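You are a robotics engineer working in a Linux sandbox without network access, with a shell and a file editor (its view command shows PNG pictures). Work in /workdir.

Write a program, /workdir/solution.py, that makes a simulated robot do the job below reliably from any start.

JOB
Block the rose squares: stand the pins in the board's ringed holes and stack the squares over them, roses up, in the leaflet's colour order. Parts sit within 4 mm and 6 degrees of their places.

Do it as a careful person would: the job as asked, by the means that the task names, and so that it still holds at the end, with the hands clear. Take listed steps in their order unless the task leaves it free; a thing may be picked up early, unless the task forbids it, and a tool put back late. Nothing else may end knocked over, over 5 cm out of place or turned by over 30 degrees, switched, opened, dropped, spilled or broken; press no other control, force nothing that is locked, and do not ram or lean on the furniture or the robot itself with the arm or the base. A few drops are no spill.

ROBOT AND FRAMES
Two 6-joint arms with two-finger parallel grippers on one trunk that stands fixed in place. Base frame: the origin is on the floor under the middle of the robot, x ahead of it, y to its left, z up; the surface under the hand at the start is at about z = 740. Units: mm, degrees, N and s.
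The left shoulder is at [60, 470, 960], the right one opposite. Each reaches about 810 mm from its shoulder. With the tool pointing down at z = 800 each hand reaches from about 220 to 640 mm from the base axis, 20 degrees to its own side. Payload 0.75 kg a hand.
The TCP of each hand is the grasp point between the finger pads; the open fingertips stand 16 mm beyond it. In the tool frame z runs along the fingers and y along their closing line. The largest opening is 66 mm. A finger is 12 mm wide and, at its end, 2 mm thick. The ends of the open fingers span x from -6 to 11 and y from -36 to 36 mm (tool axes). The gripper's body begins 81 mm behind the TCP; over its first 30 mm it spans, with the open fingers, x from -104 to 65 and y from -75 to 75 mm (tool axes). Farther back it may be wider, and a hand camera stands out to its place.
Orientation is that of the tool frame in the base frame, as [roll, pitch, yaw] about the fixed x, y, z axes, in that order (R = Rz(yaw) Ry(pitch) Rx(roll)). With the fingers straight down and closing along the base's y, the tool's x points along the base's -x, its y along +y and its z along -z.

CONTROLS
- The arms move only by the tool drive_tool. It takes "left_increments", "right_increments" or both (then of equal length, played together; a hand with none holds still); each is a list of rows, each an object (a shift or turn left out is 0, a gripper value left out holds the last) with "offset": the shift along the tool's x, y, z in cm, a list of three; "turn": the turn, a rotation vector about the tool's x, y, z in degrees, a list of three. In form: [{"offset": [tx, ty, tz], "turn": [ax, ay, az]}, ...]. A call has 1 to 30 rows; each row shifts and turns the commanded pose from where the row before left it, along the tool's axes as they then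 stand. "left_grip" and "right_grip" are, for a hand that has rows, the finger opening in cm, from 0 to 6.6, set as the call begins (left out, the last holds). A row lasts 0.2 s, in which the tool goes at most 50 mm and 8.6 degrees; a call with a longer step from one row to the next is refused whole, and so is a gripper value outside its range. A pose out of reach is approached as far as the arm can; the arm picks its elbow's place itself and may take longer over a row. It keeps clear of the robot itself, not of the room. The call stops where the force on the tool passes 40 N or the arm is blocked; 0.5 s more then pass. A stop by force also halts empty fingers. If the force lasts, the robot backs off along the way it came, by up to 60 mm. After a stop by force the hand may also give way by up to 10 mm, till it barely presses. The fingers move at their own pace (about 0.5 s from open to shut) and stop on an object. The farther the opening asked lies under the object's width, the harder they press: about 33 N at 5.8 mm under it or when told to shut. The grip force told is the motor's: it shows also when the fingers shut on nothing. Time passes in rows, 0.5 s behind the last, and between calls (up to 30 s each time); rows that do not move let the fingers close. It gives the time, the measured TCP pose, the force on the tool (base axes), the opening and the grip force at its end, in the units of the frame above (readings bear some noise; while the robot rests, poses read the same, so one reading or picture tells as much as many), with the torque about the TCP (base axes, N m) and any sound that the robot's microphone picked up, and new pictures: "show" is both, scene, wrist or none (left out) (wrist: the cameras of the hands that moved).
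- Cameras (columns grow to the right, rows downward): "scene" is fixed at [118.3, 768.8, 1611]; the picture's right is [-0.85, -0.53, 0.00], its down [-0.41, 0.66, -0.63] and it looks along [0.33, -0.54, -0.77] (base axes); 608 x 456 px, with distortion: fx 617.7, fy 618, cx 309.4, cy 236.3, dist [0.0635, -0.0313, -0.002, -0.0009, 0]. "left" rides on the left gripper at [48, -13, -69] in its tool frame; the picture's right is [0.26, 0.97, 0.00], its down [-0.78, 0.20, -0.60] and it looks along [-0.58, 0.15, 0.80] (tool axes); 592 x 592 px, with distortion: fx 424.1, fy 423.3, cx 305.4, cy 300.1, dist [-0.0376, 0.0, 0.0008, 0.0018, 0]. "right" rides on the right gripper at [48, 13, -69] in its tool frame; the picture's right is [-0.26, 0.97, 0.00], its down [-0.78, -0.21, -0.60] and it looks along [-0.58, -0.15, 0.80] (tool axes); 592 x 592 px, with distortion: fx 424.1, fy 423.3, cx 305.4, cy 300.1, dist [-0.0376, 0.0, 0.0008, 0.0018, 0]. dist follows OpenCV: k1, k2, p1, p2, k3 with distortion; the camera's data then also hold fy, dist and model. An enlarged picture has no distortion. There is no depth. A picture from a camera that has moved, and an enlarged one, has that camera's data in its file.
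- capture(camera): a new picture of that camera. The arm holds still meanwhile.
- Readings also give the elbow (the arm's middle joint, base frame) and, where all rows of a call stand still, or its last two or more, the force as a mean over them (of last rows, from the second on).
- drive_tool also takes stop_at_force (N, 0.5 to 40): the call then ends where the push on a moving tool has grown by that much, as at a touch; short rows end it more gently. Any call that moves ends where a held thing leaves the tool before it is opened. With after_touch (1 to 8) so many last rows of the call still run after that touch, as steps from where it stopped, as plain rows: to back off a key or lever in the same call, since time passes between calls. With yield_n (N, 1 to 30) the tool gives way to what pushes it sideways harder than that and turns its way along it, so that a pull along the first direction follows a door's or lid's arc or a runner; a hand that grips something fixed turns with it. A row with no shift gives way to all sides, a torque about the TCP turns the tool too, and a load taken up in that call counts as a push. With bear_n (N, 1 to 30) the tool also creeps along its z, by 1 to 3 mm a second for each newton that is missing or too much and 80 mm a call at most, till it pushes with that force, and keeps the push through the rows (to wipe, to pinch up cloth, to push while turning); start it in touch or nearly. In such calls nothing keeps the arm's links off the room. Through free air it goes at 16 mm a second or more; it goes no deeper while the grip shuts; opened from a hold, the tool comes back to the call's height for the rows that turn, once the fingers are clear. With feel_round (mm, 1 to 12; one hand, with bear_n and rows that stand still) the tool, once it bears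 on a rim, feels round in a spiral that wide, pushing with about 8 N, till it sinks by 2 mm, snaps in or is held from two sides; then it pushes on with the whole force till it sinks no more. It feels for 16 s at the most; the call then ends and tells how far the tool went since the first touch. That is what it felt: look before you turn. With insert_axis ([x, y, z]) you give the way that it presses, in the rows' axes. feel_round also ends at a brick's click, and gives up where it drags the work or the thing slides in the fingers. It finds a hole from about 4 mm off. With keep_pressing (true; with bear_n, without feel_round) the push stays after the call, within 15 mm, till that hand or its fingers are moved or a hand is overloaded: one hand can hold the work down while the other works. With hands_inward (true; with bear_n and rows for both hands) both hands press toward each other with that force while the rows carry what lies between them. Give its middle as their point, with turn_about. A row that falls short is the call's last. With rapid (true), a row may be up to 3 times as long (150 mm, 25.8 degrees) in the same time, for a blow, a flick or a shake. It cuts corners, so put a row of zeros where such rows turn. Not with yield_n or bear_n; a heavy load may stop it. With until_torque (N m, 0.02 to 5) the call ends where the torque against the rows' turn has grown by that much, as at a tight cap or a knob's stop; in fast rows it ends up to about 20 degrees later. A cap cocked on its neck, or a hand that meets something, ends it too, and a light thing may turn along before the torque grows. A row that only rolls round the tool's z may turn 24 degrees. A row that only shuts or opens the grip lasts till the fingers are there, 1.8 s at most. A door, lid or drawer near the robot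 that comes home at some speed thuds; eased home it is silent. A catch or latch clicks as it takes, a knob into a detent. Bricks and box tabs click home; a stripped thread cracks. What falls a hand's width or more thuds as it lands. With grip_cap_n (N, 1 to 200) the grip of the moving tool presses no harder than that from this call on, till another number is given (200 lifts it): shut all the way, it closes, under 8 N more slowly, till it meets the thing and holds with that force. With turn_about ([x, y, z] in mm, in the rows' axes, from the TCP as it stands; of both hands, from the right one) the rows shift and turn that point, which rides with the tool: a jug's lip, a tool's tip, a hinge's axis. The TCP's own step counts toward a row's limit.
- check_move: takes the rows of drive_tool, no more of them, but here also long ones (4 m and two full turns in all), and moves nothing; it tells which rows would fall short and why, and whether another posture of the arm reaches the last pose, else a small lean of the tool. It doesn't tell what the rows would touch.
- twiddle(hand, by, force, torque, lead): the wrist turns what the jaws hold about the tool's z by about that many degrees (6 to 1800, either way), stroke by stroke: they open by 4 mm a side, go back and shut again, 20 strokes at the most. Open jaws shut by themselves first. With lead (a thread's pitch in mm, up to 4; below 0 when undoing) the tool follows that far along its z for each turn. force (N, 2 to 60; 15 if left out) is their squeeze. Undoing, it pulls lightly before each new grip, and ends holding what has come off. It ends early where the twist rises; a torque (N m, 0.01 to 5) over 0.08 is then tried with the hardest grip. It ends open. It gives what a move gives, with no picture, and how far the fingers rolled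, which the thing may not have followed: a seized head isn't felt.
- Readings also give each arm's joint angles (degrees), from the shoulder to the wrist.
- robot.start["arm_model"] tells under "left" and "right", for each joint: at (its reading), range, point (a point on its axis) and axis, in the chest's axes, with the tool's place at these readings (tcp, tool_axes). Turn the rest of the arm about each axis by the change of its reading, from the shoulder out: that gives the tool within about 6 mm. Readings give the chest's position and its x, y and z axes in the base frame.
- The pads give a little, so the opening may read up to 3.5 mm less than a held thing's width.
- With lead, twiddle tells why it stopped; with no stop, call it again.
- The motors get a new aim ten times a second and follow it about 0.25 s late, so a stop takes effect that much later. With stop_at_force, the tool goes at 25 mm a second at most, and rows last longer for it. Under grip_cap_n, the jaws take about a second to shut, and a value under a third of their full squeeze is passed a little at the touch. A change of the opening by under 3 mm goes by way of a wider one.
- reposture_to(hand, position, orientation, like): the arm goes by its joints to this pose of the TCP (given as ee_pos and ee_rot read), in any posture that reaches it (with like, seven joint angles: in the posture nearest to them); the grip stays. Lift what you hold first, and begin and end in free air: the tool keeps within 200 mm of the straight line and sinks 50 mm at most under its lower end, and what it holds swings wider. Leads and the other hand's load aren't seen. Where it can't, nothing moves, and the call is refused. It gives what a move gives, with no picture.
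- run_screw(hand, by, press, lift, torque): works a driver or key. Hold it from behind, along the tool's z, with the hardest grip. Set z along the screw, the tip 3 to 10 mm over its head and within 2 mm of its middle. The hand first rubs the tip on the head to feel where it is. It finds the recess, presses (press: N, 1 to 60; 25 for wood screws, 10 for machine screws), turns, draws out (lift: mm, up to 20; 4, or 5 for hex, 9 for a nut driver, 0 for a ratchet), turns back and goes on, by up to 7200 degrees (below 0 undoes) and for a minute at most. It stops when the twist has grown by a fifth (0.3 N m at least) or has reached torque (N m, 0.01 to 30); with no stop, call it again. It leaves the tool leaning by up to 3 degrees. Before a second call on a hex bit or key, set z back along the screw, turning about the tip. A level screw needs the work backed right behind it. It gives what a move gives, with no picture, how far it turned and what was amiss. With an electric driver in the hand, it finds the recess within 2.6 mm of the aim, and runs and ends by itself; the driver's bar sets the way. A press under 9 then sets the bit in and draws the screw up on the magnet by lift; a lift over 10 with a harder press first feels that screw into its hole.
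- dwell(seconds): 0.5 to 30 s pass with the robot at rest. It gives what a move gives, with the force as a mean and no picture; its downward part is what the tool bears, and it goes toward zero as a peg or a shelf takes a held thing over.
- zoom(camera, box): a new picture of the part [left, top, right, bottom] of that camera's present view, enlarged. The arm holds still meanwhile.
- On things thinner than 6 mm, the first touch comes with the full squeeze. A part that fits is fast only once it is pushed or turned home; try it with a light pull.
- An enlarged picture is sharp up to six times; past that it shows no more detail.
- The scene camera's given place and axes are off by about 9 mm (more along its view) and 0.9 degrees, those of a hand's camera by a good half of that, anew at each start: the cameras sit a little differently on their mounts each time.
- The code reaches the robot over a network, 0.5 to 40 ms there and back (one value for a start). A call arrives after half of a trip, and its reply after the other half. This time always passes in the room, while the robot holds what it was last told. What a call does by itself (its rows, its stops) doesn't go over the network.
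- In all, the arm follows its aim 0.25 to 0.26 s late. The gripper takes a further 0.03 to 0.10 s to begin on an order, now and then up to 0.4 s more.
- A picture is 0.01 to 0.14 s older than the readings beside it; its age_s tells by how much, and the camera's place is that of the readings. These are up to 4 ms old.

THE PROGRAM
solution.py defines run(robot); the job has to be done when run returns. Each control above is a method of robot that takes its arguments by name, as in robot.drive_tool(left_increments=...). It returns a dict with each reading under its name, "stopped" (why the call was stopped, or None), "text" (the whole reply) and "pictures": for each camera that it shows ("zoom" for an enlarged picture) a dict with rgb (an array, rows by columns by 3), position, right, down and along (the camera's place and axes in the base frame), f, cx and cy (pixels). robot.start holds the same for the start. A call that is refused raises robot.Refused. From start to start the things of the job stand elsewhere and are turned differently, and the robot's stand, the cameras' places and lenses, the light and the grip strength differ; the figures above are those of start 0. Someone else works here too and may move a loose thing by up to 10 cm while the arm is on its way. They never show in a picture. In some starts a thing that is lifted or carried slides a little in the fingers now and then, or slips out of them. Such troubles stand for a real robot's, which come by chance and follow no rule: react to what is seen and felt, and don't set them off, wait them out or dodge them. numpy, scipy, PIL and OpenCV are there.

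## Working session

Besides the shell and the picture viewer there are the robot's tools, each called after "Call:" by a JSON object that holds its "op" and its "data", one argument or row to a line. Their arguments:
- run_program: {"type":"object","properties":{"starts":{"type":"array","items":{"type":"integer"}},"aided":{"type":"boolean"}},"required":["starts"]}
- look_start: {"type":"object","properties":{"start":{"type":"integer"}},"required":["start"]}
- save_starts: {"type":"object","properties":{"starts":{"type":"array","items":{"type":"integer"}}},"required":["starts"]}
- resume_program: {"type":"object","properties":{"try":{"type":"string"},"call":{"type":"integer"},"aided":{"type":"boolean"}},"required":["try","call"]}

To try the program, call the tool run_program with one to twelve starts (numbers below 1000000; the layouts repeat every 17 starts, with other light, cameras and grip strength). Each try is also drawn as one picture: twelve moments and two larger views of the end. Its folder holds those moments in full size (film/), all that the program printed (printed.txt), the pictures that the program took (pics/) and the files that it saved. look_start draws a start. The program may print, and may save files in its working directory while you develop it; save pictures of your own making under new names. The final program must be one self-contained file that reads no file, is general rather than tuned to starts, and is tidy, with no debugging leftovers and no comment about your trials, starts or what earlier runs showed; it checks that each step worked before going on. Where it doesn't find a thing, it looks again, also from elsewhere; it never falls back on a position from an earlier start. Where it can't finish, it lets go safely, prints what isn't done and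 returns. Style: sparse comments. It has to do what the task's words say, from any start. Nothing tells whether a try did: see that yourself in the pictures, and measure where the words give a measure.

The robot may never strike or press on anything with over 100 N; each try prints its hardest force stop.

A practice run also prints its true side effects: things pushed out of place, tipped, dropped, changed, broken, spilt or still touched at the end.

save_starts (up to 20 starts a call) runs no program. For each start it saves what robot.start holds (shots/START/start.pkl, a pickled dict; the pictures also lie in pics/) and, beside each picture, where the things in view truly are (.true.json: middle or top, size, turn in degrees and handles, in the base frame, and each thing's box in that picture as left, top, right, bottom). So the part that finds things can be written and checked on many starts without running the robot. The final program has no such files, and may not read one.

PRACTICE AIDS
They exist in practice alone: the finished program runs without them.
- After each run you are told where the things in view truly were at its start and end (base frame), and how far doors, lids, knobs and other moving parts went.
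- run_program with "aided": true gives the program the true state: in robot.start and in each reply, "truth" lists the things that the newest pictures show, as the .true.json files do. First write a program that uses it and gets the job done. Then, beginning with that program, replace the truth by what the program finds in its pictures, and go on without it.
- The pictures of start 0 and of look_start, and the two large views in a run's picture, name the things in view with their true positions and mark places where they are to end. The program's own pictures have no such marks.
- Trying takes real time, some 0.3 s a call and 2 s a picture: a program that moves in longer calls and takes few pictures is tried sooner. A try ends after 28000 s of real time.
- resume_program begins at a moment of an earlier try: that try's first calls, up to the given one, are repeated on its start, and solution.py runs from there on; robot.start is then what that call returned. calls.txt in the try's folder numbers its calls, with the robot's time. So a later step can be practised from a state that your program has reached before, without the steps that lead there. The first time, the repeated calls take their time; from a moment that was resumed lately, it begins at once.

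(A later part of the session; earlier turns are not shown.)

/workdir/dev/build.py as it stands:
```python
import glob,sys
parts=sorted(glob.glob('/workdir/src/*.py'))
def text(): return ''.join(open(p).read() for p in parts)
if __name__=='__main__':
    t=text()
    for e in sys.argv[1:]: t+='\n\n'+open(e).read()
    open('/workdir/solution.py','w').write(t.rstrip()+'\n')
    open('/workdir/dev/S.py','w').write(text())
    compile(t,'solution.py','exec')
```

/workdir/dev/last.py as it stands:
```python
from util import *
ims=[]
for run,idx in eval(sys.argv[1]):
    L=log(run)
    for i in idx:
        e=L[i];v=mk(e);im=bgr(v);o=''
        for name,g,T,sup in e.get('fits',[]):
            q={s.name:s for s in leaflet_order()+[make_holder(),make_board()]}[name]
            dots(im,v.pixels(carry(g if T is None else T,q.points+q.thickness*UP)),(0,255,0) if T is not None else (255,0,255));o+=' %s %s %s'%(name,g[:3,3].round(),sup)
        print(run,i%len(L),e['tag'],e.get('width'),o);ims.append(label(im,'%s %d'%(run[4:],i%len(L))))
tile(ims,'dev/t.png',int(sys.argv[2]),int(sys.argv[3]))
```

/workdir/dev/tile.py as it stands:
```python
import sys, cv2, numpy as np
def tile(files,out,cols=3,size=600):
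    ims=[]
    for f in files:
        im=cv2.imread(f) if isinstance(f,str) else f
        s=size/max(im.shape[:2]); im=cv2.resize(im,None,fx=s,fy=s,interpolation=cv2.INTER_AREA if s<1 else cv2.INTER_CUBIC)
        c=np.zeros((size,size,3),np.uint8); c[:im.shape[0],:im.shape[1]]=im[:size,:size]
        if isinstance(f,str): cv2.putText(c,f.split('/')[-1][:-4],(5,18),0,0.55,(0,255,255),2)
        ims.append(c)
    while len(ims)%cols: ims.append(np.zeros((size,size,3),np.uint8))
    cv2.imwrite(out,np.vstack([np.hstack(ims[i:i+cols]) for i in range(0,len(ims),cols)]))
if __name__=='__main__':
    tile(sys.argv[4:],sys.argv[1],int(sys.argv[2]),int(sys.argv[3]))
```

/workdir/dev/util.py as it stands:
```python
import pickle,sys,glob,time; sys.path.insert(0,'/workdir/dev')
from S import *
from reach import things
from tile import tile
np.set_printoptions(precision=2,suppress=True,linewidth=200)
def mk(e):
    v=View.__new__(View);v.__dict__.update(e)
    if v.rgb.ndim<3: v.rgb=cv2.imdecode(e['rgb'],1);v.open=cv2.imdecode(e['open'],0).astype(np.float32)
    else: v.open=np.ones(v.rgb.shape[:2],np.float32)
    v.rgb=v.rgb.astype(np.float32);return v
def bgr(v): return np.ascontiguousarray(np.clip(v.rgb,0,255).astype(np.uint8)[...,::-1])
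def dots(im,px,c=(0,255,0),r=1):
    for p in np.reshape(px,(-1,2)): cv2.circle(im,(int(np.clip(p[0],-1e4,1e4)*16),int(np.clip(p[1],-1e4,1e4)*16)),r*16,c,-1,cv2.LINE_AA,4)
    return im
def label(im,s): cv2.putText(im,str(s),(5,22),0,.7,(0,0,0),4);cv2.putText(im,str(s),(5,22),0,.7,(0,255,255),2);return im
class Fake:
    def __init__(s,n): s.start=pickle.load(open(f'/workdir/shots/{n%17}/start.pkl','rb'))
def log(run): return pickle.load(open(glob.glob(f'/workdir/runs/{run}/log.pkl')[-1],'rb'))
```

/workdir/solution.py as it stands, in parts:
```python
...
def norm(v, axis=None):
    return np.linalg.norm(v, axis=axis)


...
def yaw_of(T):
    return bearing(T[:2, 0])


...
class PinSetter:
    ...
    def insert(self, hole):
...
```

Call:
{"op": "run_program", "data": {
  "starts": [38,39,47,48,49,50,51,52,53,54,55,56],
  "aided": true
}}

```text
start 38: the program ran to its end; ended at 1007 s after 796 calls; force stops 0; side effects: none; picture: runs/036_start38/film.png
truly, at the start (base frame, mm): blocking board middle [582.0, 178.0, 752.0], turned -84.0 degrees; blocking pin middle [356.0, 182.0, 789.0], turned -83.0 degrees; blocking pin middle [392.0, 187.0, 789.0], turned -83.0 degrees; blocking pin middle [362.0, 142.0, 789.0], turned -83.0 degrees; blocking pin middle [397.0, 147.0, 789.0], turned -83.0 degrees; large rose square middle [494.0, 411.0, 747.0], turned -86.0 degrees; large rose square middle [605.0, -42.0, 747.0], turned -80.0 degrees; large rose square middle [634.0, 394.0, 747.0], turned -107.0 degrees; large rose square middle [405.0, -37.0, 747.0], turned -98.0 degrees; blocking pin middle [367.0, 103.0, 789.0], turned -83.0 degrees; blocking pin middle [402.0, 107.0, 789.0], turned -83.0 degrees; blocking pin middle [372.0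, 63.0, 789.0], turned -83.0 degrees; blocking pin middle [407.0, 68.0, 789.0], turned -83.0 degrees; small rose square middle [457.0, -197.0, 747.0], turned -129.0 degrees; small rose square middle [366.0, 452.0, 747.0], turned 177.0 degrees; small rose square middle [678.0, -234.0, 747.0], turned 73.0 degrees
truly, at the end (base frame, mm): blocking board middle [582.0, 178.0, 752.0], turned -84.0 degrees; blocking pin middle [618.0, 212.0, 789.0], turned -67.0 degrees; blocking pin middle [609.0, 291.0, 790.0], turned -61.0 degrees; blocking pin middle [539.0, 203.0, 789.0], turned -69.0 degrees; blocking pin middle [530.0, 283.0, 789.0], turned -64.0 degrees; large rose square middle [573.0, 249.0, 772.0], turned -84.0 degrees; large rose square middle [573.0, 247.0, 787.0], turned -84.0 degrees; large rose square middle [574.0, 247.0, 802.0], turned -84.0 degrees; large rose square middle [572.0, 248.0, 817.0], turned -85.0 degrees; blocking pin middle [605.0, 150.0, 789.0], turned -72.0 degrees; blocking pin middle [545.0, 144.0, 789.0], turned -69.0 degrees; small rose square middle [577.0, 117.0, 772.0], turned -84.0 degrees; small rose square middle [577.0, 116.0, 787.0], turned -174.0 degrees; small rose square middle [576.0, 119.0, 802.0], turned 96.0 degrees; mobile spiral middle [419.0, -464.0, 754.0], turned -90.0 degrees; mobile spiral middle [419.0, -530.0, 754.0], turned -90.0 degrees
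1 1 1 1 1 1 1 1 te; >l pink >r blue bl; >r yellow ye; (slid 124 [4 0 1] [ 0  0 -1]) or; pu; >r green gr; pi; Done: the pins stand in the ringed holes and the squares are stacked over them.
162 1007

start 39: the program ran to its end; ended at 1019 s after 811 calls; force stops 0; side effects: none; picture: runs/036_start39/film.png
truly, at the start (base frame, mm): blocking board middle [587.0, 150.0, 752.0], turned -96.0 degrees; blocking pin middle [385.0, 215.0, 789.0], turned -75.0 degrees; blocking pin middle [419.0, 224.0, 789.0], turned -75.0 degrees; blocking pin middle [395.0, 176.0, 789.0], turned -75.0 degrees; blocking pin middle [430.0, 185.0, 789.0], turned -75.0 degrees; large rose square middle [362.0, 370.0, 747.0], turned -176.0 degrees; large rose square middle [594.0, -82.0, 747.0], turned -94.0 degrees; large rose square middle [615.0, 364.0, 747.0], turned -81.0 degrees; large rose square middle [404.0, 9.0, 747.0], turned 89.0 degrees; blocking pin middle [405.0, 137.0, 789.0], turned -75.0 degrees; blocking pin middle [440.0, 146.0, 789.0], turned -75.0 degrees; blocking pin middle [415.0, 98.0, 789.0], turned -75.0 degrees; blocking pin middle [450.0, 107.0, 789.0], turned -75.0 degrees; small rose square middle [383.0, -113.0, 747.0], turned -4.0 degrees; small rose square middle [494.0, 486.0, 747.0], turned -167.0 degrees; small rose square middle [474.0, -238.0, 747.0], turned -130.0 degrees
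truly, at the end (base frame, mm): blocking board middle [587.0, 150.0, 752.0], turned -96.0 degrees; blocking pin middle [630.0, 175.0, 789.0], turned -69.0 degrees; blocking pin middle [638.0, 256.0, 790.0], turned -63.0 degrees; blocking pin middle [550.0, 184.0, 789.0], turned -67.0 degrees; blocking pin middle [559.0, 264.0, 789.0], turned -64.0 degrees; large rose square middle [593.0, 220.0, 772.0], turned 174.0 degrees; large rose square middle [593.0, 219.0, 787.0], turned -6.0 degrees; large rose square middle [594.0, 220.0, 802.0], turned -97.0 degrees; large rose square middle [594.0, 221.0, 817.0], turned 84.0 degrees; blocking pin middle [603.0, 118.0, 789.0], turned -75.0 degrees; blocking pin middle [544.0, 125.0, 789.0], turned -74.0 degrees; small rose square middle [569.0, 91.0, 772.0], turned -6.0 degrees; small rose square middle [569.0, 91.0, 787.0], turned 174.0 degrees; small rose square middle [570.0, 91.0, 802.0], turned -96.0 degrees; mobile spiral middle [419.0, -464.0, 754.0], turned -90.0 degrees; mobile spiral middle [419.0, -398.0, 754.0], turned -90.0 degrees
1 1 1 1 1 1 1 1 te; bl; >l pink >r yellow [T the yellow square has turned in the fingers 112 680] >l yellow ye; or; pu; [T the green square is not where it was 144 870] (moved green square 145 [65 29]) >r green gr; pi; Done: the pins stand in the ringed holes and the squares are stacked over them.
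170 1019

start 47: the program ran to its end; ended at 1056 s after 828 calls; force stops 0; side effects: none; picture: runs/036_start47/film.png
truly, at the start (base frame, mm): blocking board middle [538.0, 150.0, 752.0], turned -90.0 degrees; blocking pin middle [341.0, 171.0, 789.0], turned -81.0 degrees; blocking pin middle [377.0, 177.0, 789.0], turned -81.0 degrees; blocking pin middle [347.0, 132.0, 789.0], turned -81.0 degrees; blocking pin middle [383.0, 138.0, 789.0], turned -81.0 degrees; large rose square middle [347.0, 373.0, 747.0], turned 179.0 degrees; large rose square middle [513.0, -67.0, 747.0], turned -8.0 degrees; large rose square middle [573.0, 392.0, 747.0], turned 132.0 degrees; large rose square middle [347.0, -96.0, 747.0], turned 76.0 degrees; blocking pin middle [354.0, 92.0, 789.0], turned -81.0 degrees; blocking pin middle [389.0, 98.0, 789.0], turned -81.0 degrees; blocking pin middle [360.0, 53.0, 789.0], turned -81.0 degrees; blocking pin middle [396.0, 59.0, 789.0], turned -81.0 degrees; small rose square middle [319.0, -231.0, 747.0], turned -132.0 degrees; small rose square middle [403.0, 577.0, 747.0], turned 136.0 degrees; small rose square middle [666.0, -162.0, 747.0], turned -12.0 degrees
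truly, at the end (base frame, mm): blocking board middle [538.0, 150.0, 752.0], turned -90.0 degrees; blocking pin middle [577.0, 180.0, 790.0], turned -67.0 degrees; blocking pin middle [578.0, 260.0, 789.0], turned -63.0 degrees; blocking pin middle [498.0, 180.0, 789.0], turned -74.0 degrees; blocking pin middle [498.0, 260.0, 789.0], turned -66.0 degrees; large rose square middle [536.0, 220.0, 772.0], turned -180.0 degrees; large rose square middle [536.0, 220.0, 787.0], turned 0.0 degrees; large rose square middle [538.0, 220.0, 802.0], turned 90.0 degrees; large rose square middle [537.0, 220.0, 817.0], turned 90.0 degrees; blocking pin middle [557.0, 120.0, 790.0], turned -74.0 degrees; blocking pin middle [497.0, 119.0, 790.0], turned -72.0 degrees; small rose square middle [527.0, 90.0, 772.0], turned -90.0 degrees; small rose square middle [528.0, 90.0, 787.0], turned 90.0 degrees; small rose square middle [528.0, 89.0, 802.0], turned 90.0 degrees; mobile spiral middle [369.0, -464.0, 754.0], turned -90.0 degrees; mobile spiral middle [369.0, -530.0, 754.0], turned -90.0 degrees
1 1 1 1 1 1 2 1 te; >l pink >r blue bl; [T the yellow square is not where it was 112 716] (moved yellow square 114 [-85   9]) (slid 119 [-3 -2  2] [0 2 0]) ye; or; pu; >r green gr; pi; Done: the pins stand in the ringed holes and the squares are stacked over them.
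167 1056

start 48: the program ran to its end; ended at 1059 s after 835 calls; force stops 0; side effects: none; picture: runs/036_start48/film.png
truly, at the start (base frame, mm): blocking board middle [581.0, 112.0, 752.0], turned -88.0 degrees; blocking pin middle [381.0, 174.0, 789.0], turned -78.0 degrees; blocking pin middle [416.0, 181.0, 789.0], turned -78.0 degrees; blocking pin middle [389.0, 135.0, 789.0], turned -78.0 degrees; blocking pin middle [425.0, 142.0, 789.0], turned -78.0 degrees; large rose square middle [403.0, 306.0, 747.0], turned 89.0 degrees; large rose square middle [578.0, -94.0, 747.0], turned -88.0 degrees; large rose square middle [600.0, 346.0, 747.0], turned -164.0 degrees; large rose square middle [427.0, -107.0, 747.0], turned 52.0 degrees; blocking pin middle [398.0, 96.0, 789.0], turned -78.0 degrees; blocking pin middle [433.0, 103.0, 789.0], turned -78.0 degrees; blocking pin middle [406.0, 57.0, 789.0], turned -78.0 degrees; blocking pin middle [441.0, 64.0, 789.0], turned -78.0 degrees; small rose square middle [401.0, -258.0, 747.0], turned -144.0 degrees; small rose square middle [453.0, 448.0, 747.0], turned -1.0 degrees; small rose square middle [604.0, -277.0, 747.0], turned 60.0 degrees
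truly, at the end (base frame, mm): blocking board middle [581.0, 112.0, 752.0], turned -88.0 degrees; blocking pin middle [619.0, 145.0, 790.0], turned -73.0 degrees; blocking pin middle [616.0, 224.0, 790.0], turned -67.0 degrees; blocking pin middle [539.0, 142.0, 790.0], turned -72.0 degrees; blocking pin middle [536.0, 222.0, 790.0], turned -70.0 degrees; large rose square middle [576.0, 183.0, 772.0], turned 92.0 degrees; large rose square middle [578.0, 182.0, 787.0], turned -88.0 degrees; large rose square middle [577.0, 182.0, 802.0], turned -178.0 degrees; large rose square middle [579.0, 182.0, 817.0], turned 93.0 degrees; blocking pin middle [543.0, 21.0, 790.0], turned -72.0 degrees; blocking pin middle [541.0, 81.0, 790.0], turned -74.0 degrees; small rose square middle [572.0, 52.0, 772.0], turned -88.0 degrees; small rose square middle [570.0, 52.0, 787.0], turned -88.0 degrees; small rose square middle [570.0, 53.0, 802.0], turned 92.0 degrees; mobile spiral middle [419.0, -448.0, 754.0], turned -90.0 degrees; mobile spiral middle [419.0, -514.0, 754.0], turned -90.0 degrees
1 1 1 1 1 1 1 1 te; >l pink >r blue bl; >r yellow ye; or; pu; [T the green square is not where it was 141 898] (moved green square 142 [-36  39]) >r green gr; pi; Done: the pins stand in the ringed holes and the squares are stacked over them.
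166 1059

start 49: the program ran to its end; ended at 1072 s after 851 calls; force stops 0; side effects: none; picture: runs/036_start49/film.png
truly, at the start (base frame, mm): blocking board middle [644.0, 103.0, 752.0], turned -99.0 degrees; blocking pin middle [413.0, 171.0, 789.0], turned -86.0 degrees; blocking pin middle [449.0, 174.0, 789.0], turned -86.0 degrees; blocking pin middle [416.0, 132.0, 789.0], turned -86.0 degrees; blocking pin middle [452.0, 134.0, 789.0], turned -86.0 degrees; large rose square middle [461.0, 291.0, 747.0], turned -109.0 degrees; large rose square middle [667.0, -132.0, 747.0], turned -116.0 degrees; large rose square middle [654.0, 342.0, 747.0], turned -157.0 degrees; large rose square middle [487.0, -124.0, 747.0], turned 20.0 degrees; blocking pin middle [419.0, 92.0, 789.0], turned -86.0 degrees; blocking pin middle [455.0, 94.0, 789.0], turned -86.0 degrees; blocking pin middle [422.0, 52.0, 789.0], turned -86.0 degrees; blocking pin middle [458.0, 54.0, 789.0], turned -86.0 degrees; small rose square middle [428.0, -266.0, 747.0], turned -59.0 degrees; small rose square middle [494.0, 479.0, 747.0], turned 84.0 degrees; small rose square middle [625.0, -292.0, 747.0], turned 5.0 degrees
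truly, at the end (base frame, mm): blocking board middle [643.0, 103.0, 752.0], turned -98.0 degrees; blocking pin middle [686.0, 128.0, 790.0], turned -75.0 degrees; blocking pin middle [699.0, 206.0, 789.0], turned -71.0 degrees; blocking pin middle [608.0, 139.0, 789.0], turned -75.0 degrees; blocking pin middle [620.0, 218.0, 789.0], turned -69.0 degrees; large rose square middle [654.0, 174.0, 772.0], turned 172.0 degrees; large rose square middle [652.0, 174.0, 787.0], turned -98.0 degrees; large rose square middle [653.0, 174.0, 802.0], turned 172.0 degrees; large rose square middle [653.0, 173.0, 817.0], turned 82.0 degrees; blocking pin middle [650.0, 13.0, 790.0], turned -113.0 degrees; blocking pin middle [657.0, 72.0, 790.0], turned -78.0 degrees; blocking pin middle [590.0, 20.0, 789.0], turned -84.0 degrees; blocking pin middle [598.0, 80.0, 790.0], turned -79.0 degrees; small rose square middle [623.0, 46.0, 772.0], turned -99.0 degrees; small rose square middle [623.0, 47.0, 787.0], turned 82.0 degrees; small rose square middle [623.0, 47.0, 802.0], turned 82.0 degrees
1 1 1 1 1 1 1 1 te; >r blue bl; >r pink (slid 114 [ 0 -3  1] [0 0 0]) >r yellow ye; or; pu; >r green gr; >r pink pi; Done: the pins stand in the ringed holes and the squares are stacked over them.
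173 1072

start 50: the program ran to its end; ended at 1045 s after 825 calls; force stops 0; side effects: none; picture: runs/036_start50/film.png
truly, at the start (base frame, mm): blocking board middle [534.0, 73.0, 752.0], turned -84.0 degrees; blocking pin middle [306.0, 124.0, 789.0], turned -64.0 degrees; blocking pin middle [338.0, 140.0, 789.0], turned -64.0 degrees; blocking pin middle [324.0, 88.0, 789.0], turned -64.0 degrees; blocking pin middle [356.0, 104.0, 789.0], turned -64.0 degrees; large rose square middle [340.0, 308.0, 747.0], turned -65.0 degrees; large rose square middle [612.0, -144.0, 747.0], turned -170.0 degrees; large rose square middle [480.0, 295.0, 747.0], turned -101.0 degrees; large rose square middle [370.0, -156.0, 747.0], turned 125.0 degrees; blocking pin middle [342.0, 53.0, 789.0], turned -64.0 degrees; blocking pin middle [374.0, 69.0, 789.0], turned -64.0 degrees; blocking pin middle [359.0, 17.0, 789.0], turned -64.0 degrees; blocking pin middle [391.0, 33.0, 789.0], turned -64.0 degrees; small rose square middle [330.0, -330.0, 747.0], turned 75.0 degrees; small rose square middle [478.0, 426.0, 747.0], turned 78.0 degrees; small rose square middle [532.0, -281.0, 747.0], turned -72.0 degrees
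truly, at the end (base frame, mm): blocking board middle [534.0, 73.0, 752.0], turned -84.0 degrees; blocking pin middle [570.0, 107.0, 790.0], turned -45.0 degrees; blocking pin middle [561.0, 187.0, 789.0], turned -43.0 degrees; blocking pin middle [491.0, 98.0, 789.0], turned -53.0 degrees; blocking pin middle [482.0, 178.0, 789.0], turned -43.0 degrees; large rose square middle [525.0, 142.0, 772.0], turned -84.0 degrees; large rose square middle [526.0, 143.0, 787.0], turned -84.0 degrees; large rose square middle [523.0, 144.0, 802.0], turned -84.0 degrees; large rose square middle [524.0, 143.0, 817.0], turned 96.0 degrees; blocking pin middle [563.0, -14.0, 790.0], turned -58.0 degrees; blocking pin middle [503.0, -21.0, 790.0], turned -63.0 degrees; blocking pin middle [556.0, 45.0, 790.0], turned -51.0 degrees; blocking pin middle [497.0, 39.0, 790.0], turned -58.0 degrees; small rose square middle [528.0, 11.0, 772.0], turned -174.0 degrees; small rose square middle [528.0, 14.0, 787.0], turned 96.0 degrees; small rose square middle [527.0, 14.0, 802.0], turned 6.0 degrees
1 1 1 1 1 1 1 1 te; >r blue bl; >l pink >r yellow ye; or; pu; >r green gr; pi; Done: the pins stand in the ringed holes and the squares are stacked over them.
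165 1045

start 51: the program ran to its end; ended at 1048 s after 845 calls; force stops 0; side effects: none; picture: runs/036_start51/film.png
truly, at the start (base frame, mm): blocking board middle [524.0, 151.0, 752.0], turned 179.0 degrees; blocking pin middle [304.0, 206.0, 789.0], turned -97.0 degrees; blocking pin middle [339.0, 201.0, 789.0], turned -97.0 degrees; blocking pin middle [299.0, 166.0, 789.0], turned -97.0 degrees; blocking pin middle [334.0, 161.0, 789.0], turned -97.0 degrees; large rose square middle [357.0, 409.0, 747.0], turned 87.0 degrees; large rose square middle [515.0, -69.0, 747.0], turned 151.0 degrees; large rose square middle [552.0, 332.0, 747.0], turned -145.0 degrees; large rose square middle [333.0, -56.0, 747.0], turned -85.0 degrees; blocking pin middle [293.0, 126.0, 789.0], turned -97.0 degrees; blocking pin middle [329.0, 122.0, 789.0], turned -97.0 degrees; blocking pin middle [288.0, 87.0, 789.0], turned -97.0 degrees; blocking pin middle [324.0, 82.0, 789.0], turned -97.0 degrees; small rose square middle [352.0, -235.0, 747.0], turned 138.0 degrees; small rose square middle [638.0, 495.0, 747.0], turned 133.0 degrees; small rose square middle [609.0, -226.0, 747.0], turned 118.0 degrees
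truly, at the end (base frame, mm): blocking board middle [524.0, 151.0, 752.0], turned 179.0 degrees; blocking pin middle [632.0, 110.0, 789.0], turned -79.0 degrees; blocking pin middle [553.0, 111.0, 789.0], turned -84.0 degrees; blocking pin middle [634.0, 189.0, 789.0], turned -72.0 degrees; blocking pin middle [554.0, 191.0, 789.0], turned -76.0 degrees; large rose square middle [593.0, 149.0, 772.0], turned -1.0 degrees; large rose square middle [592.0, 151.0, 787.0], turned 179.0 degrees; large rose square middle [594.0, 150.0, 802.0], turned 179.0 degrees; large rose square middle [594.0, 151.0, 817.0], turned -91.0 degrees; mobile spiral middle [369.0, -464.0, 754.0], turned -90.0 degrees; mobile spiral middle [369.0, -530.0, 754.0], turned -90.0 degrees; mobile spiral middle [369.0, -398.0, 754.0], turned -90.0 degrees; mobile spiral middle [369.0, -332.0, 754.0], turned -90.0 degrees; mobile spiral middle [549.0, -464.0, 754.0], turned -90.0 degrees; mobile spiral middle [549.0, -530.0, 754.0], turned -90.0 degrees; mobile spiral middle [549.0, -398.0, 754.0], turned -90.0 degrees
[T the ringed hole is not where it was 29 130] 2 1 1 1 1 1 1 2 te; >r blue bl; >r yellow ye; or; pu; >r green gr; pi; Done: the pins stand in the ringed holes and the squares are stacked over them.
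170 1048

start 52: the program ran to its end; ended at 960 s after 768 calls; force stops 0; side effects: none; picture: runs/036_start52/film.png
truly, at the start (base frame, mm): blocking board middle [571.0, 190.0, 752.0], turned -85.0 degrees; blocking pin middle [367.0, 350.0, 789.0], turned -100.0 degrees; blocking pin middle [402.0, 344.0, 789.0], turned -100.0 degrees; blocking pin middle [359.0, 311.0, 789.0], turned -100.0 degrees; blocking pin middle [395.0, 304.0, 789.0], turned -100.0 degrees; large rose square middle [394.0, 464.0, 747.0], turned 98.0 degrees; large rose square middle [529.0, -19.0, 747.0], turned -171.0 degrees; large rose square middle [629.0, 443.0, 747.0], turned -76.0 degrees; large rose square middle [392.0, -2.0, 747.0], turned 71.0 degrees; blocking pin middle [352.0, 271.0, 789.0], turned -100.0 degrees; blocking pin middle [387.0, 265.0, 789.0], turned -100.0 degrees; blocking pin middle [345.0, 232.0, 789.0], turned -100.0 degrees; blocking pin middle [380.0, 226.0, 789.0], turned -100.0 degrees; small rose square middle [438.0, -166.0, 747.0], turned 121.0 degrees; small rose square middle [552.0, 599.0, 747.0], turned 36.0 degrees; small rose square middle [665.0, -163.0, 747.0], turned 90.0 degrees
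truly, at the end (base frame, mm): blocking board middle [571.0, 190.0, 752.0], turned -85.0 degrees; blocking pin middle [607.0, 223.0, 790.0], turned -101.0 degrees; blocking pin middle [522.0, 297.0, 789.0], turned -99.0 degrees; blocking pin middle [601.0, 303.0, 789.0], turned -91.0 degrees; blocking pin middle [592.0, 163.0, 789.0], turned -100.0 degrees; large rose square middle [563.0, 260.0, 772.0], turned 95.0 degrees; large rose square middle [564.0, 260.0, 787.0], turned -176.0 degrees; large rose square middle [566.0, 261.0, 802.0], turned -86.0 degrees; large rose square middle [564.0, 261.0, 817.0], turned 95.0 degrees; blocking pin middle [528.0, 217.0, 789.0], turned -98.0 degrees; blocking pin middle [537.0, 98.0, 790.0], turned -106.0 degrees; blocking pin middle [597.0, 103.0, 789.0], turned -100.0 degrees; blocking pin middle [532.0, 158.0, 790.0], turned -100.0 degrees; small rose square middle [564.0, 129.0, 772.0], turned -175.0 degrees; small rose square middle [564.0, 131.0, 787.0], turned 4.0 degrees; small rose square middle [564.0, 131.0, 802.0], turned -175.0 degrees
1 1 1 1 1 1 1 1 te; >r blue bl; ye; or; [T the purple square is not where it was 121 740] (moved purple square 122 [-3 85]) pu; >r green gr; pi; Done: the pins stand in the ringed holes and the squares are stacked over them.
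157 960

start 53: the program ran to its end; ended at 1102 s after 868 calls; force stops 0; side effects: none; picture: runs/036_start53/film.png
truly, at the start (base frame, mm): blocking board middle [528.0, 112.0, 752.0], turned -88.0 degrees; blocking pin middle [362.0, 175.0, 789.0], turned -88.0 degrees; blocking pin middle [398.0, 177.0, 789.0], turned -88.0 degrees; blocking pin middle [364.0, 135.0, 789.0], turned -88.0 degrees; blocking pin middle [400.0, 137.0, 789.0], turned -88.0 degrees; large rose square middle [336.0, 302.0, 747.0], turned -105.0 degrees; large rose square middle [519.0, -113.0, 747.0], turned -70.0 degrees; large rose square middle [504.0, 350.0, 747.0], turned -89.0 degrees; large rose square middle [332.0, -147.0, 747.0], turned 38.0 degrees; blocking pin middle [366.0, 95.0, 789.0], turned -88.0 degrees; blocking pin middle [401.0, 97.0, 789.0], turned -88.0 degrees; blocking pin middle [367.0, 55.0, 789.0], turned -88.0 degrees; blocking pin middle [403.0, 57.0, 789.0], turned -88.0 degrees; small rose square middle [400.0, -299.0, 747.0], turned -82.0 degrees; small rose square middle [374.0, 440.0, 747.0], turned -137.0 degrees; small rose square middle [525.0, -274.0, 747.0], turned -55.0 degrees
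truly, at the end (base frame, mm): blocking board middle [528.0, 113.0, 752.0], turned -88.0 degrees; blocking pin middle [566.0, 143.0, 790.0], turned -73.0 degrees; blocking pin middle [564.0, 223.0, 790.0], turned -73.0 degrees; blocking pin middle [486.0, 141.0, 790.0], turned -79.0 degrees; blocking pin middle [484.0, 221.0, 790.0], turned -74.0 degrees; large rose square middle [524.0, 183.0, 772.0], turned -88.0 degrees; large rose square middle [524.0, 182.0, 787.0], turned 2.0 degrees; large rose square middle [524.0, 182.0, 802.0], turned -88.0 degrees; large rose square middle [522.0, 184.0, 817.0], turned 92.0 degrees; blocking pin middle [551.0, 23.0, 789.0], turned -83.0 degrees; blocking pin middle [549.0, 83.0, 789.0], turned -80.0 degrees; blocking pin middle [491.0, 21.0, 789.0], turned -85.0 degrees; blocking pin middle [489.0, 81.0, 789.0], turned -83.0 degrees; small rose square middle [517.0, 53.0, 772.0], turned 2.0 degrees; small rose square middle [517.0, 53.0, 787.0], turned -178.0 degrees; small rose square middle [518.0, 54.0, 802.0], turned 2.0 degrees
1 1 1 1 1 1 1 1 te; >r blue bl; >r yellow ye; or; pu; >r green gr; >l pink pi; Done: the pins stand in the ringed holes and the squares are stacked over them.
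173 1102

start 54: the program ran to its end; ended at 1017 s after 801 calls; force stops 0; side effects: none; picture: runs/036_start54/film.png
truly, at the start (base frame, mm): blocking board middle [535.0, 111.0, 752.0], turned -74.0 degrees; blocking pin middle [310.0, 141.0, 789.0], turned -78.0 degrees; blocking pin middle [346.0, 148.0, 789.0], turned -78.0 degrees; blocking pin middle [319.0, 102.0, 789.0], turned -78.0 degrees; blocking pin middle [354.0, 109.0, 789.0], turned -78.0 degrees; large rose square middle [357.0, 358.0, 747.0], turned -75.0 degrees; large rose square middle [610.0, -121.0, 747.0], turned -173.0 degrees; large rose square middle [559.0, 349.0, 747.0], turned 18.0 degrees; large rose square middle [388.0, -119.0, 747.0], turned 97.0 degrees; blocking pin middle [327.0, 63.0, 789.0], turned -78.0 degrees; blocking pin middle [362.0, 70.0, 789.0], turned -78.0 degrees; blocking pin middle [335.0, 24.0, 789.0], turned -78.0 degrees; blocking pin middle [370.0, 31.0, 789.0], turned -78.0 degrees; small rose square middle [360.0, -263.0, 747.0], turned -164.0 degrees; small rose square middle [446.0, 506.0, 747.0], turned 27.0 degrees; small rose square middle [519.0, -283.0, 747.0], turned 72.0 degrees
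truly, at the end (base frame, mm): blocking board middle [535.0, 111.0, 752.0], turned -74.0 degrees; blocking pin middle [565.0, 151.0, 789.0], turned -55.0 degrees; blocking pin middle [489.0, 128.0, 789.0], turned -64.0 degrees; blocking pin middle [543.0, 228.0, 789.0], turned -46.0 degrees; blocking pin middle [466.0, 205.0, 789.0], turned -45.0 degrees; large rose square middle [515.0, 178.0, 772.0], turned -74.0 degrees; large rose square middle [514.0, 177.0, 787.0], turned -164.0 degrees; large rose square middle [515.0, 178.0, 802.0], turned 16.0 degrees; large rose square middle [514.0, 177.0, 817.0], turned 106.0 degrees; blocking pin middle [580.0, 31.0, 790.0], turned -59.0 degrees; blocking pin middle [523.0, 13.0, 790.0], turned -62.0 degrees; blocking pin middle [563.0, 87.0, 789.0], turned -56.0 degrees; blocking pin middle [505.0, 71.0, 789.0], turned -62.0 degrees; small rose square middle [542.0, 51.0, 772.0], turned -74.0 degrees; small rose square middle [542.0, 49.0, 787.0], turned -73.0 degrees; small rose square middle [541.0, 49.0, 802.0], turned 106.0 degrees
1 1 1 1 1 1 1 1 te; >l pink >r blue (slid 105 [ 0 -1  0] [-4  5  0]) bl; >r yellow ye; or; pu; >r green gr; pi; Done: the pins stand in the ringed holes and the squares are stacked over them.
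166 1017

start 55: the program ran to its end; ended at 971 s after 775 calls; force stops 0; side effects: none; picture: runs/036_start55/film.png
truly, at the start (base frame, mm): blocking board middle [582.0, 178.0, 752.0], turned -84.0 degrees; blocking pin middle [356.0, 182.0, 789.0], turned -83.0 degrees; blocking pin middle [392.0, 187.0, 789.0], turned -83.0 degrees; blocking pin middle [362.0, 142.0, 789.0], turned -83.0 degrees; blocking pin middle [397.0, 147.0, 789.0], turned -83.0 degrees; large rose square middle [494.0, 411.0, 747.0], turned -86.0 degrees; large rose square middle [605.0, -42.0, 747.0], turned -80.0 degrees; large rose square middle [634.0, 394.0, 747.0], turned -107.0 degrees; large rose square middle [405.0, -37.0, 747.0], turned -98.0 degrees; blocking pin middle [367.0, 103.0, 789.0], turned -83.0 degrees; blocking pin middle [402.0, 107.0, 789.0], turned -83.0 degrees; blocking pin middle [372.0, 63.0, 789.0], turned -83.0 degrees; blocking pin middle [407.0, 68.0, 789.0], turned -83.0 degrees; small rose square middle [457.0, -197.0, 747.0], turned -129.0 degrees; small rose square middle [366.0, 452.0, 747.0], turned 177.0 degrees; small rose square middle [678.0, -234.0, 747.0], turned 73.0 degrees
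truly, at the end (base frame, mm): blocking board middle [581.0, 178.0, 752.0], turned -84.0 degrees; blocking pin middle [618.0, 212.0, 789.0], turned -65.0 degrees; blocking pin middle [610.0, 291.0, 789.0], turned -61.0 degrees; blocking pin middle [539.0, 203.0, 789.0], turned -71.0 degrees; blocking pin middle [530.0, 283.0, 789.0], turned -62.0 degrees; large rose square middle [572.0, 248.0, 772.0], turned -84.0 degrees; large rose square middle [574.0, 248.0, 787.0], turned -84.0 degrees; large rose square middle [574.0, 247.0, 802.0], turned -84.0 degrees; large rose square middle [574.0, 246.0, 817.0], turned -84.0 degrees; blocking pin middle [611.0, 90.0, 789.0], turned -74.0 degrees; blocking pin middle [604.0, 150.0, 789.0], turned -70.0 degrees; blocking pin middle [551.0, 84.0, 789.0], turned -70.0 degrees; blocking pin middle [545.0, 144.0, 789.0], turned -73.0 degrees; small rose square middle [577.0, 117.0, 772.0], turned -84.0 degrees; small rose square middle [576.0, 117.0, 787.0], turned -174.0 degrees; small rose square middle [577.0, 117.0, 802.0], turned 96.0 degrees
1 1 1 1 1 1 1 1 te; >l pink >r blue bl; >r yellow ye; (slid 124 [3 1 0] [ 1  1 -1]) or; pu; (slid 143 [ 0  1 -2] [1 1 4]) >r green gr; pi; Done: the pins stand in the ringed holes and the squares are stacked over them.
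162 970

start 56: the program ran to its end; ended at 976 s after 778 calls; force stops 0; side effects: none; picture: runs/036_start56/film.png
truly, at the start (base frame, mm): blocking board middle [587.0, 150.0, 752.0], turned -96.0 degrees; blocking pin middle [385.0, 215.0, 789.0], turned -75.0 degrees; blocking pin middle [419.0, 224.0, 789.0], turned -75.0 degrees; blocking pin middle [395.0, 176.0, 789.0], turned -75.0 degrees; blocking pin middle [430.0, 185.0, 789.0], turned -75.0 degrees; large rose square middle [362.0, 370.0, 747.0], turned -176.0 degrees; large rose square middle [594.0, -82.0, 747.0], turned -94.0 degrees; large rose square middle [615.0, 364.0, 747.0], turned -81.0 degrees; large rose square middle [404.0, 9.0, 747.0], turned 89.0 degrees; blocking pin middle [405.0, 137.0, 789.0], turned -75.0 degrees; blocking pin middle [440.0, 146.0, 789.0], turned -75.0 degrees; blocking pin middle [415.0, 98.0, 789.0], turned -75.0 degrees; blocking pin middle [450.0, 107.0, 789.0], turned -75.0 degrees; small rose square middle [383.0, -113.0, 747.0], turned -4.0 degrees; small rose square middle [494.0, 486.0, 747.0], turned -167.0 degrees; small rose square middle [474.0, -238.0, 747.0], turned -130.0 degrees
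truly, at the end (base frame, mm): blocking board middle [587.0, 150.0, 752.0], turned -96.0 degrees; blocking pin middle [628.0, 175.0, 790.0], turned -79.0 degrees; blocking pin middle [637.0, 255.0, 790.0], turned -63.0 degrees; blocking pin middle [550.0, 184.0, 790.0], turned -73.0 degrees; blocking pin middle [559.0, 264.0, 789.0], turned -65.0 degrees; large rose square middle [592.0, 220.0, 772.0], turned 174.0 degrees; large rose square middle [595.0, 221.0, 787.0], turned -6.0 degrees; large rose square middle [593.0, 220.0, 802.0], turned -96.0 degrees; large rose square middle [593.0, 219.0, 817.0], turned 84.0 degrees; blocking pin middle [597.0, 59.0, 790.0], turned -75.0 degrees; blocking pin middle [603.0, 119.0, 790.0], turned -82.0 degrees; blocking pin middle [543.0, 124.0, 790.0], turned -80.0 degrees; small rose square middle [568.0, 90.0, 772.0], turned -6.0 degrees; small rose square middle [569.0, 92.0, 787.0], turned 174.0 degrees; small rose square middle [571.0, 93.0, 802.0], turned -96.0 degrees; mobile spiral middle [419.0, -464.0, 754.0], turned -90.0 degrees
1 1 1 1 1 1 1 1 te; bl; >l pink >r yellow ye; or; pu; >r green gr; pi; Done: the pins stand in the ringed holes and the squares are stacked over them.
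160 976
```

```bash
cd /workdir; python3 dev/build.py; cp solution.py dev/fallback2.py; python3 dev/last.py "[('036_start51',[26,27,28,30,31,32]),('036_start39',[109,110,111]),('035_start36',[153,154,155])]" 4 320; python3 - <<'E'
import sys; sys.path.insert(0,'dev')
from util import *
L=log('036_start51')
for i in range(24,36): print(i,L[i]['width'],L[i]['tip'],L[i]['board'][:3,3],round(yaw_of(L[i]['board']),1),[ (t['centre'],t['tilt']) for t in L[i]['truth'] if t['name']=='blocking pin' and t['centre'][0]>450])
for run,ids in ('036_start39',[109,110,111]),('035_start36',[153,154,155]):
  L=log(run)
  for i in ids: print(run,i,[(t['centre'],t['tilt']) for t in L[i]['truth'] if 'square' in t['name'] and norm(np.array(t['centre'])-L[i]['tool'][:3,3])<45])
E
```

```text
036_start51 26 pin 3.8 
036_start51 27 pin 3.8 
036_start51 28 pin 3.8 
036_start51 30 pin 3.8 
036_start51 31 pin 3.8 
036_start51 32 pin 3.8 
036_start39 109 yellow 56.0  yellow square [368. -30. 737.] [0.89]
036_start39 110 yellow 36.3  yellow square [368. -30. 738.] [0.88]
036_start39 111 yellow 36.3  yellow square [584. 204. 856.] [0.0, 0.0, 0.0, 0.0, 0.0, 0.0, 0.0, 0.0, 0.0]
035_start36 153 pink 32.9  pink square [ 354. -158.  736.] [0.47, 0.0, 0.0, 0.17, 0.0, 0.0, 0.34, 0.0, 0.0]
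035_start36 154 pink 32.6  pink square [537. 181. 861.] [0.47, 0.29, 0.7, 0.21, 0.0, 0.0, 0.36, 0.0, 0.0]
035_start36 155 pink 32.2  pink square [535. 185. 834.] [0.0, 0.0, 0.0, 0.0, 0.37, 0.31, 0.0, 0.0, 0.0]
24 3.8 [39.79  0.   59.32] [519.38 142.72 738.68] 178.4 [([633.0, 111.0, 841.0], 2)]
25 3.8 [38.81  0.15 60.03] [519.38 142.72 738.68] 178.4 [([633.0, 112.0, 813.0], 1)]
26 3.8 [37.53  0.   58.2 ] [519.38 142.72 738.68] 178.4 [([633.0, 112.0, 852.0], 1)]
27 3.8 [37.53  0.   58.2 ] [519.38 142.72 738.68] 178.4 [([631.0, 112.0, 837.0], 0)]
28 3.8 [38.69 -0.19 57.4 ] [519.38 142.72 738.68] 178.4 [([633.0, 111.0, 813.0], 2)]
29 66.0 [38.69 -0.19 57.4 ] [519.38 142.72 738.68] 178.4 []
30 3.8 [38.69 -0.19 57.4 ] [519.51 142.09 739.02] 178.3 [([632.0, 113.0, 854.0], 2)]
31 3.8 [38.69 -0.19 57.4 ] [519.51 142.09 739.02] 178.3 [([634.0, 112.0, 840.0], 2)]
32 3.8 [39.1  -0.36 57.1 ] [519.51 142.09 739.02] 178.3 [([633.0, 112.0, 814.0], 2)]
33 3.8 [38.59  0.   56.4 ] [519.51 142.09 739.02] 178.3 [([632.0, 113.0, 855.0], 1)]
34 3.8 [38.59  0.   56.4 ] [519.51 142.09 739.02] 178.3 [([632.0, 112.0, 841.0], 1)]
35 3.8 [40.33 -0.43 55.11] [519.51 142.09 739.02] 178.3 [([633.0, 111.0, 812.0], 3)]
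036_start39 109 []
036_start39 110 [([385.0, -18.0, 748.0], 0)]
036_start39 111 [([594.0, 221.0, 865.0], 0)]
035_start36 153 [([336.0, -146.0, 748.0], 0)]
035_start36 154 [([511.0, 187.0, 868.0], 1)]
035_start36 155 [([512.0, 187.0, 842.0], 2)]
```

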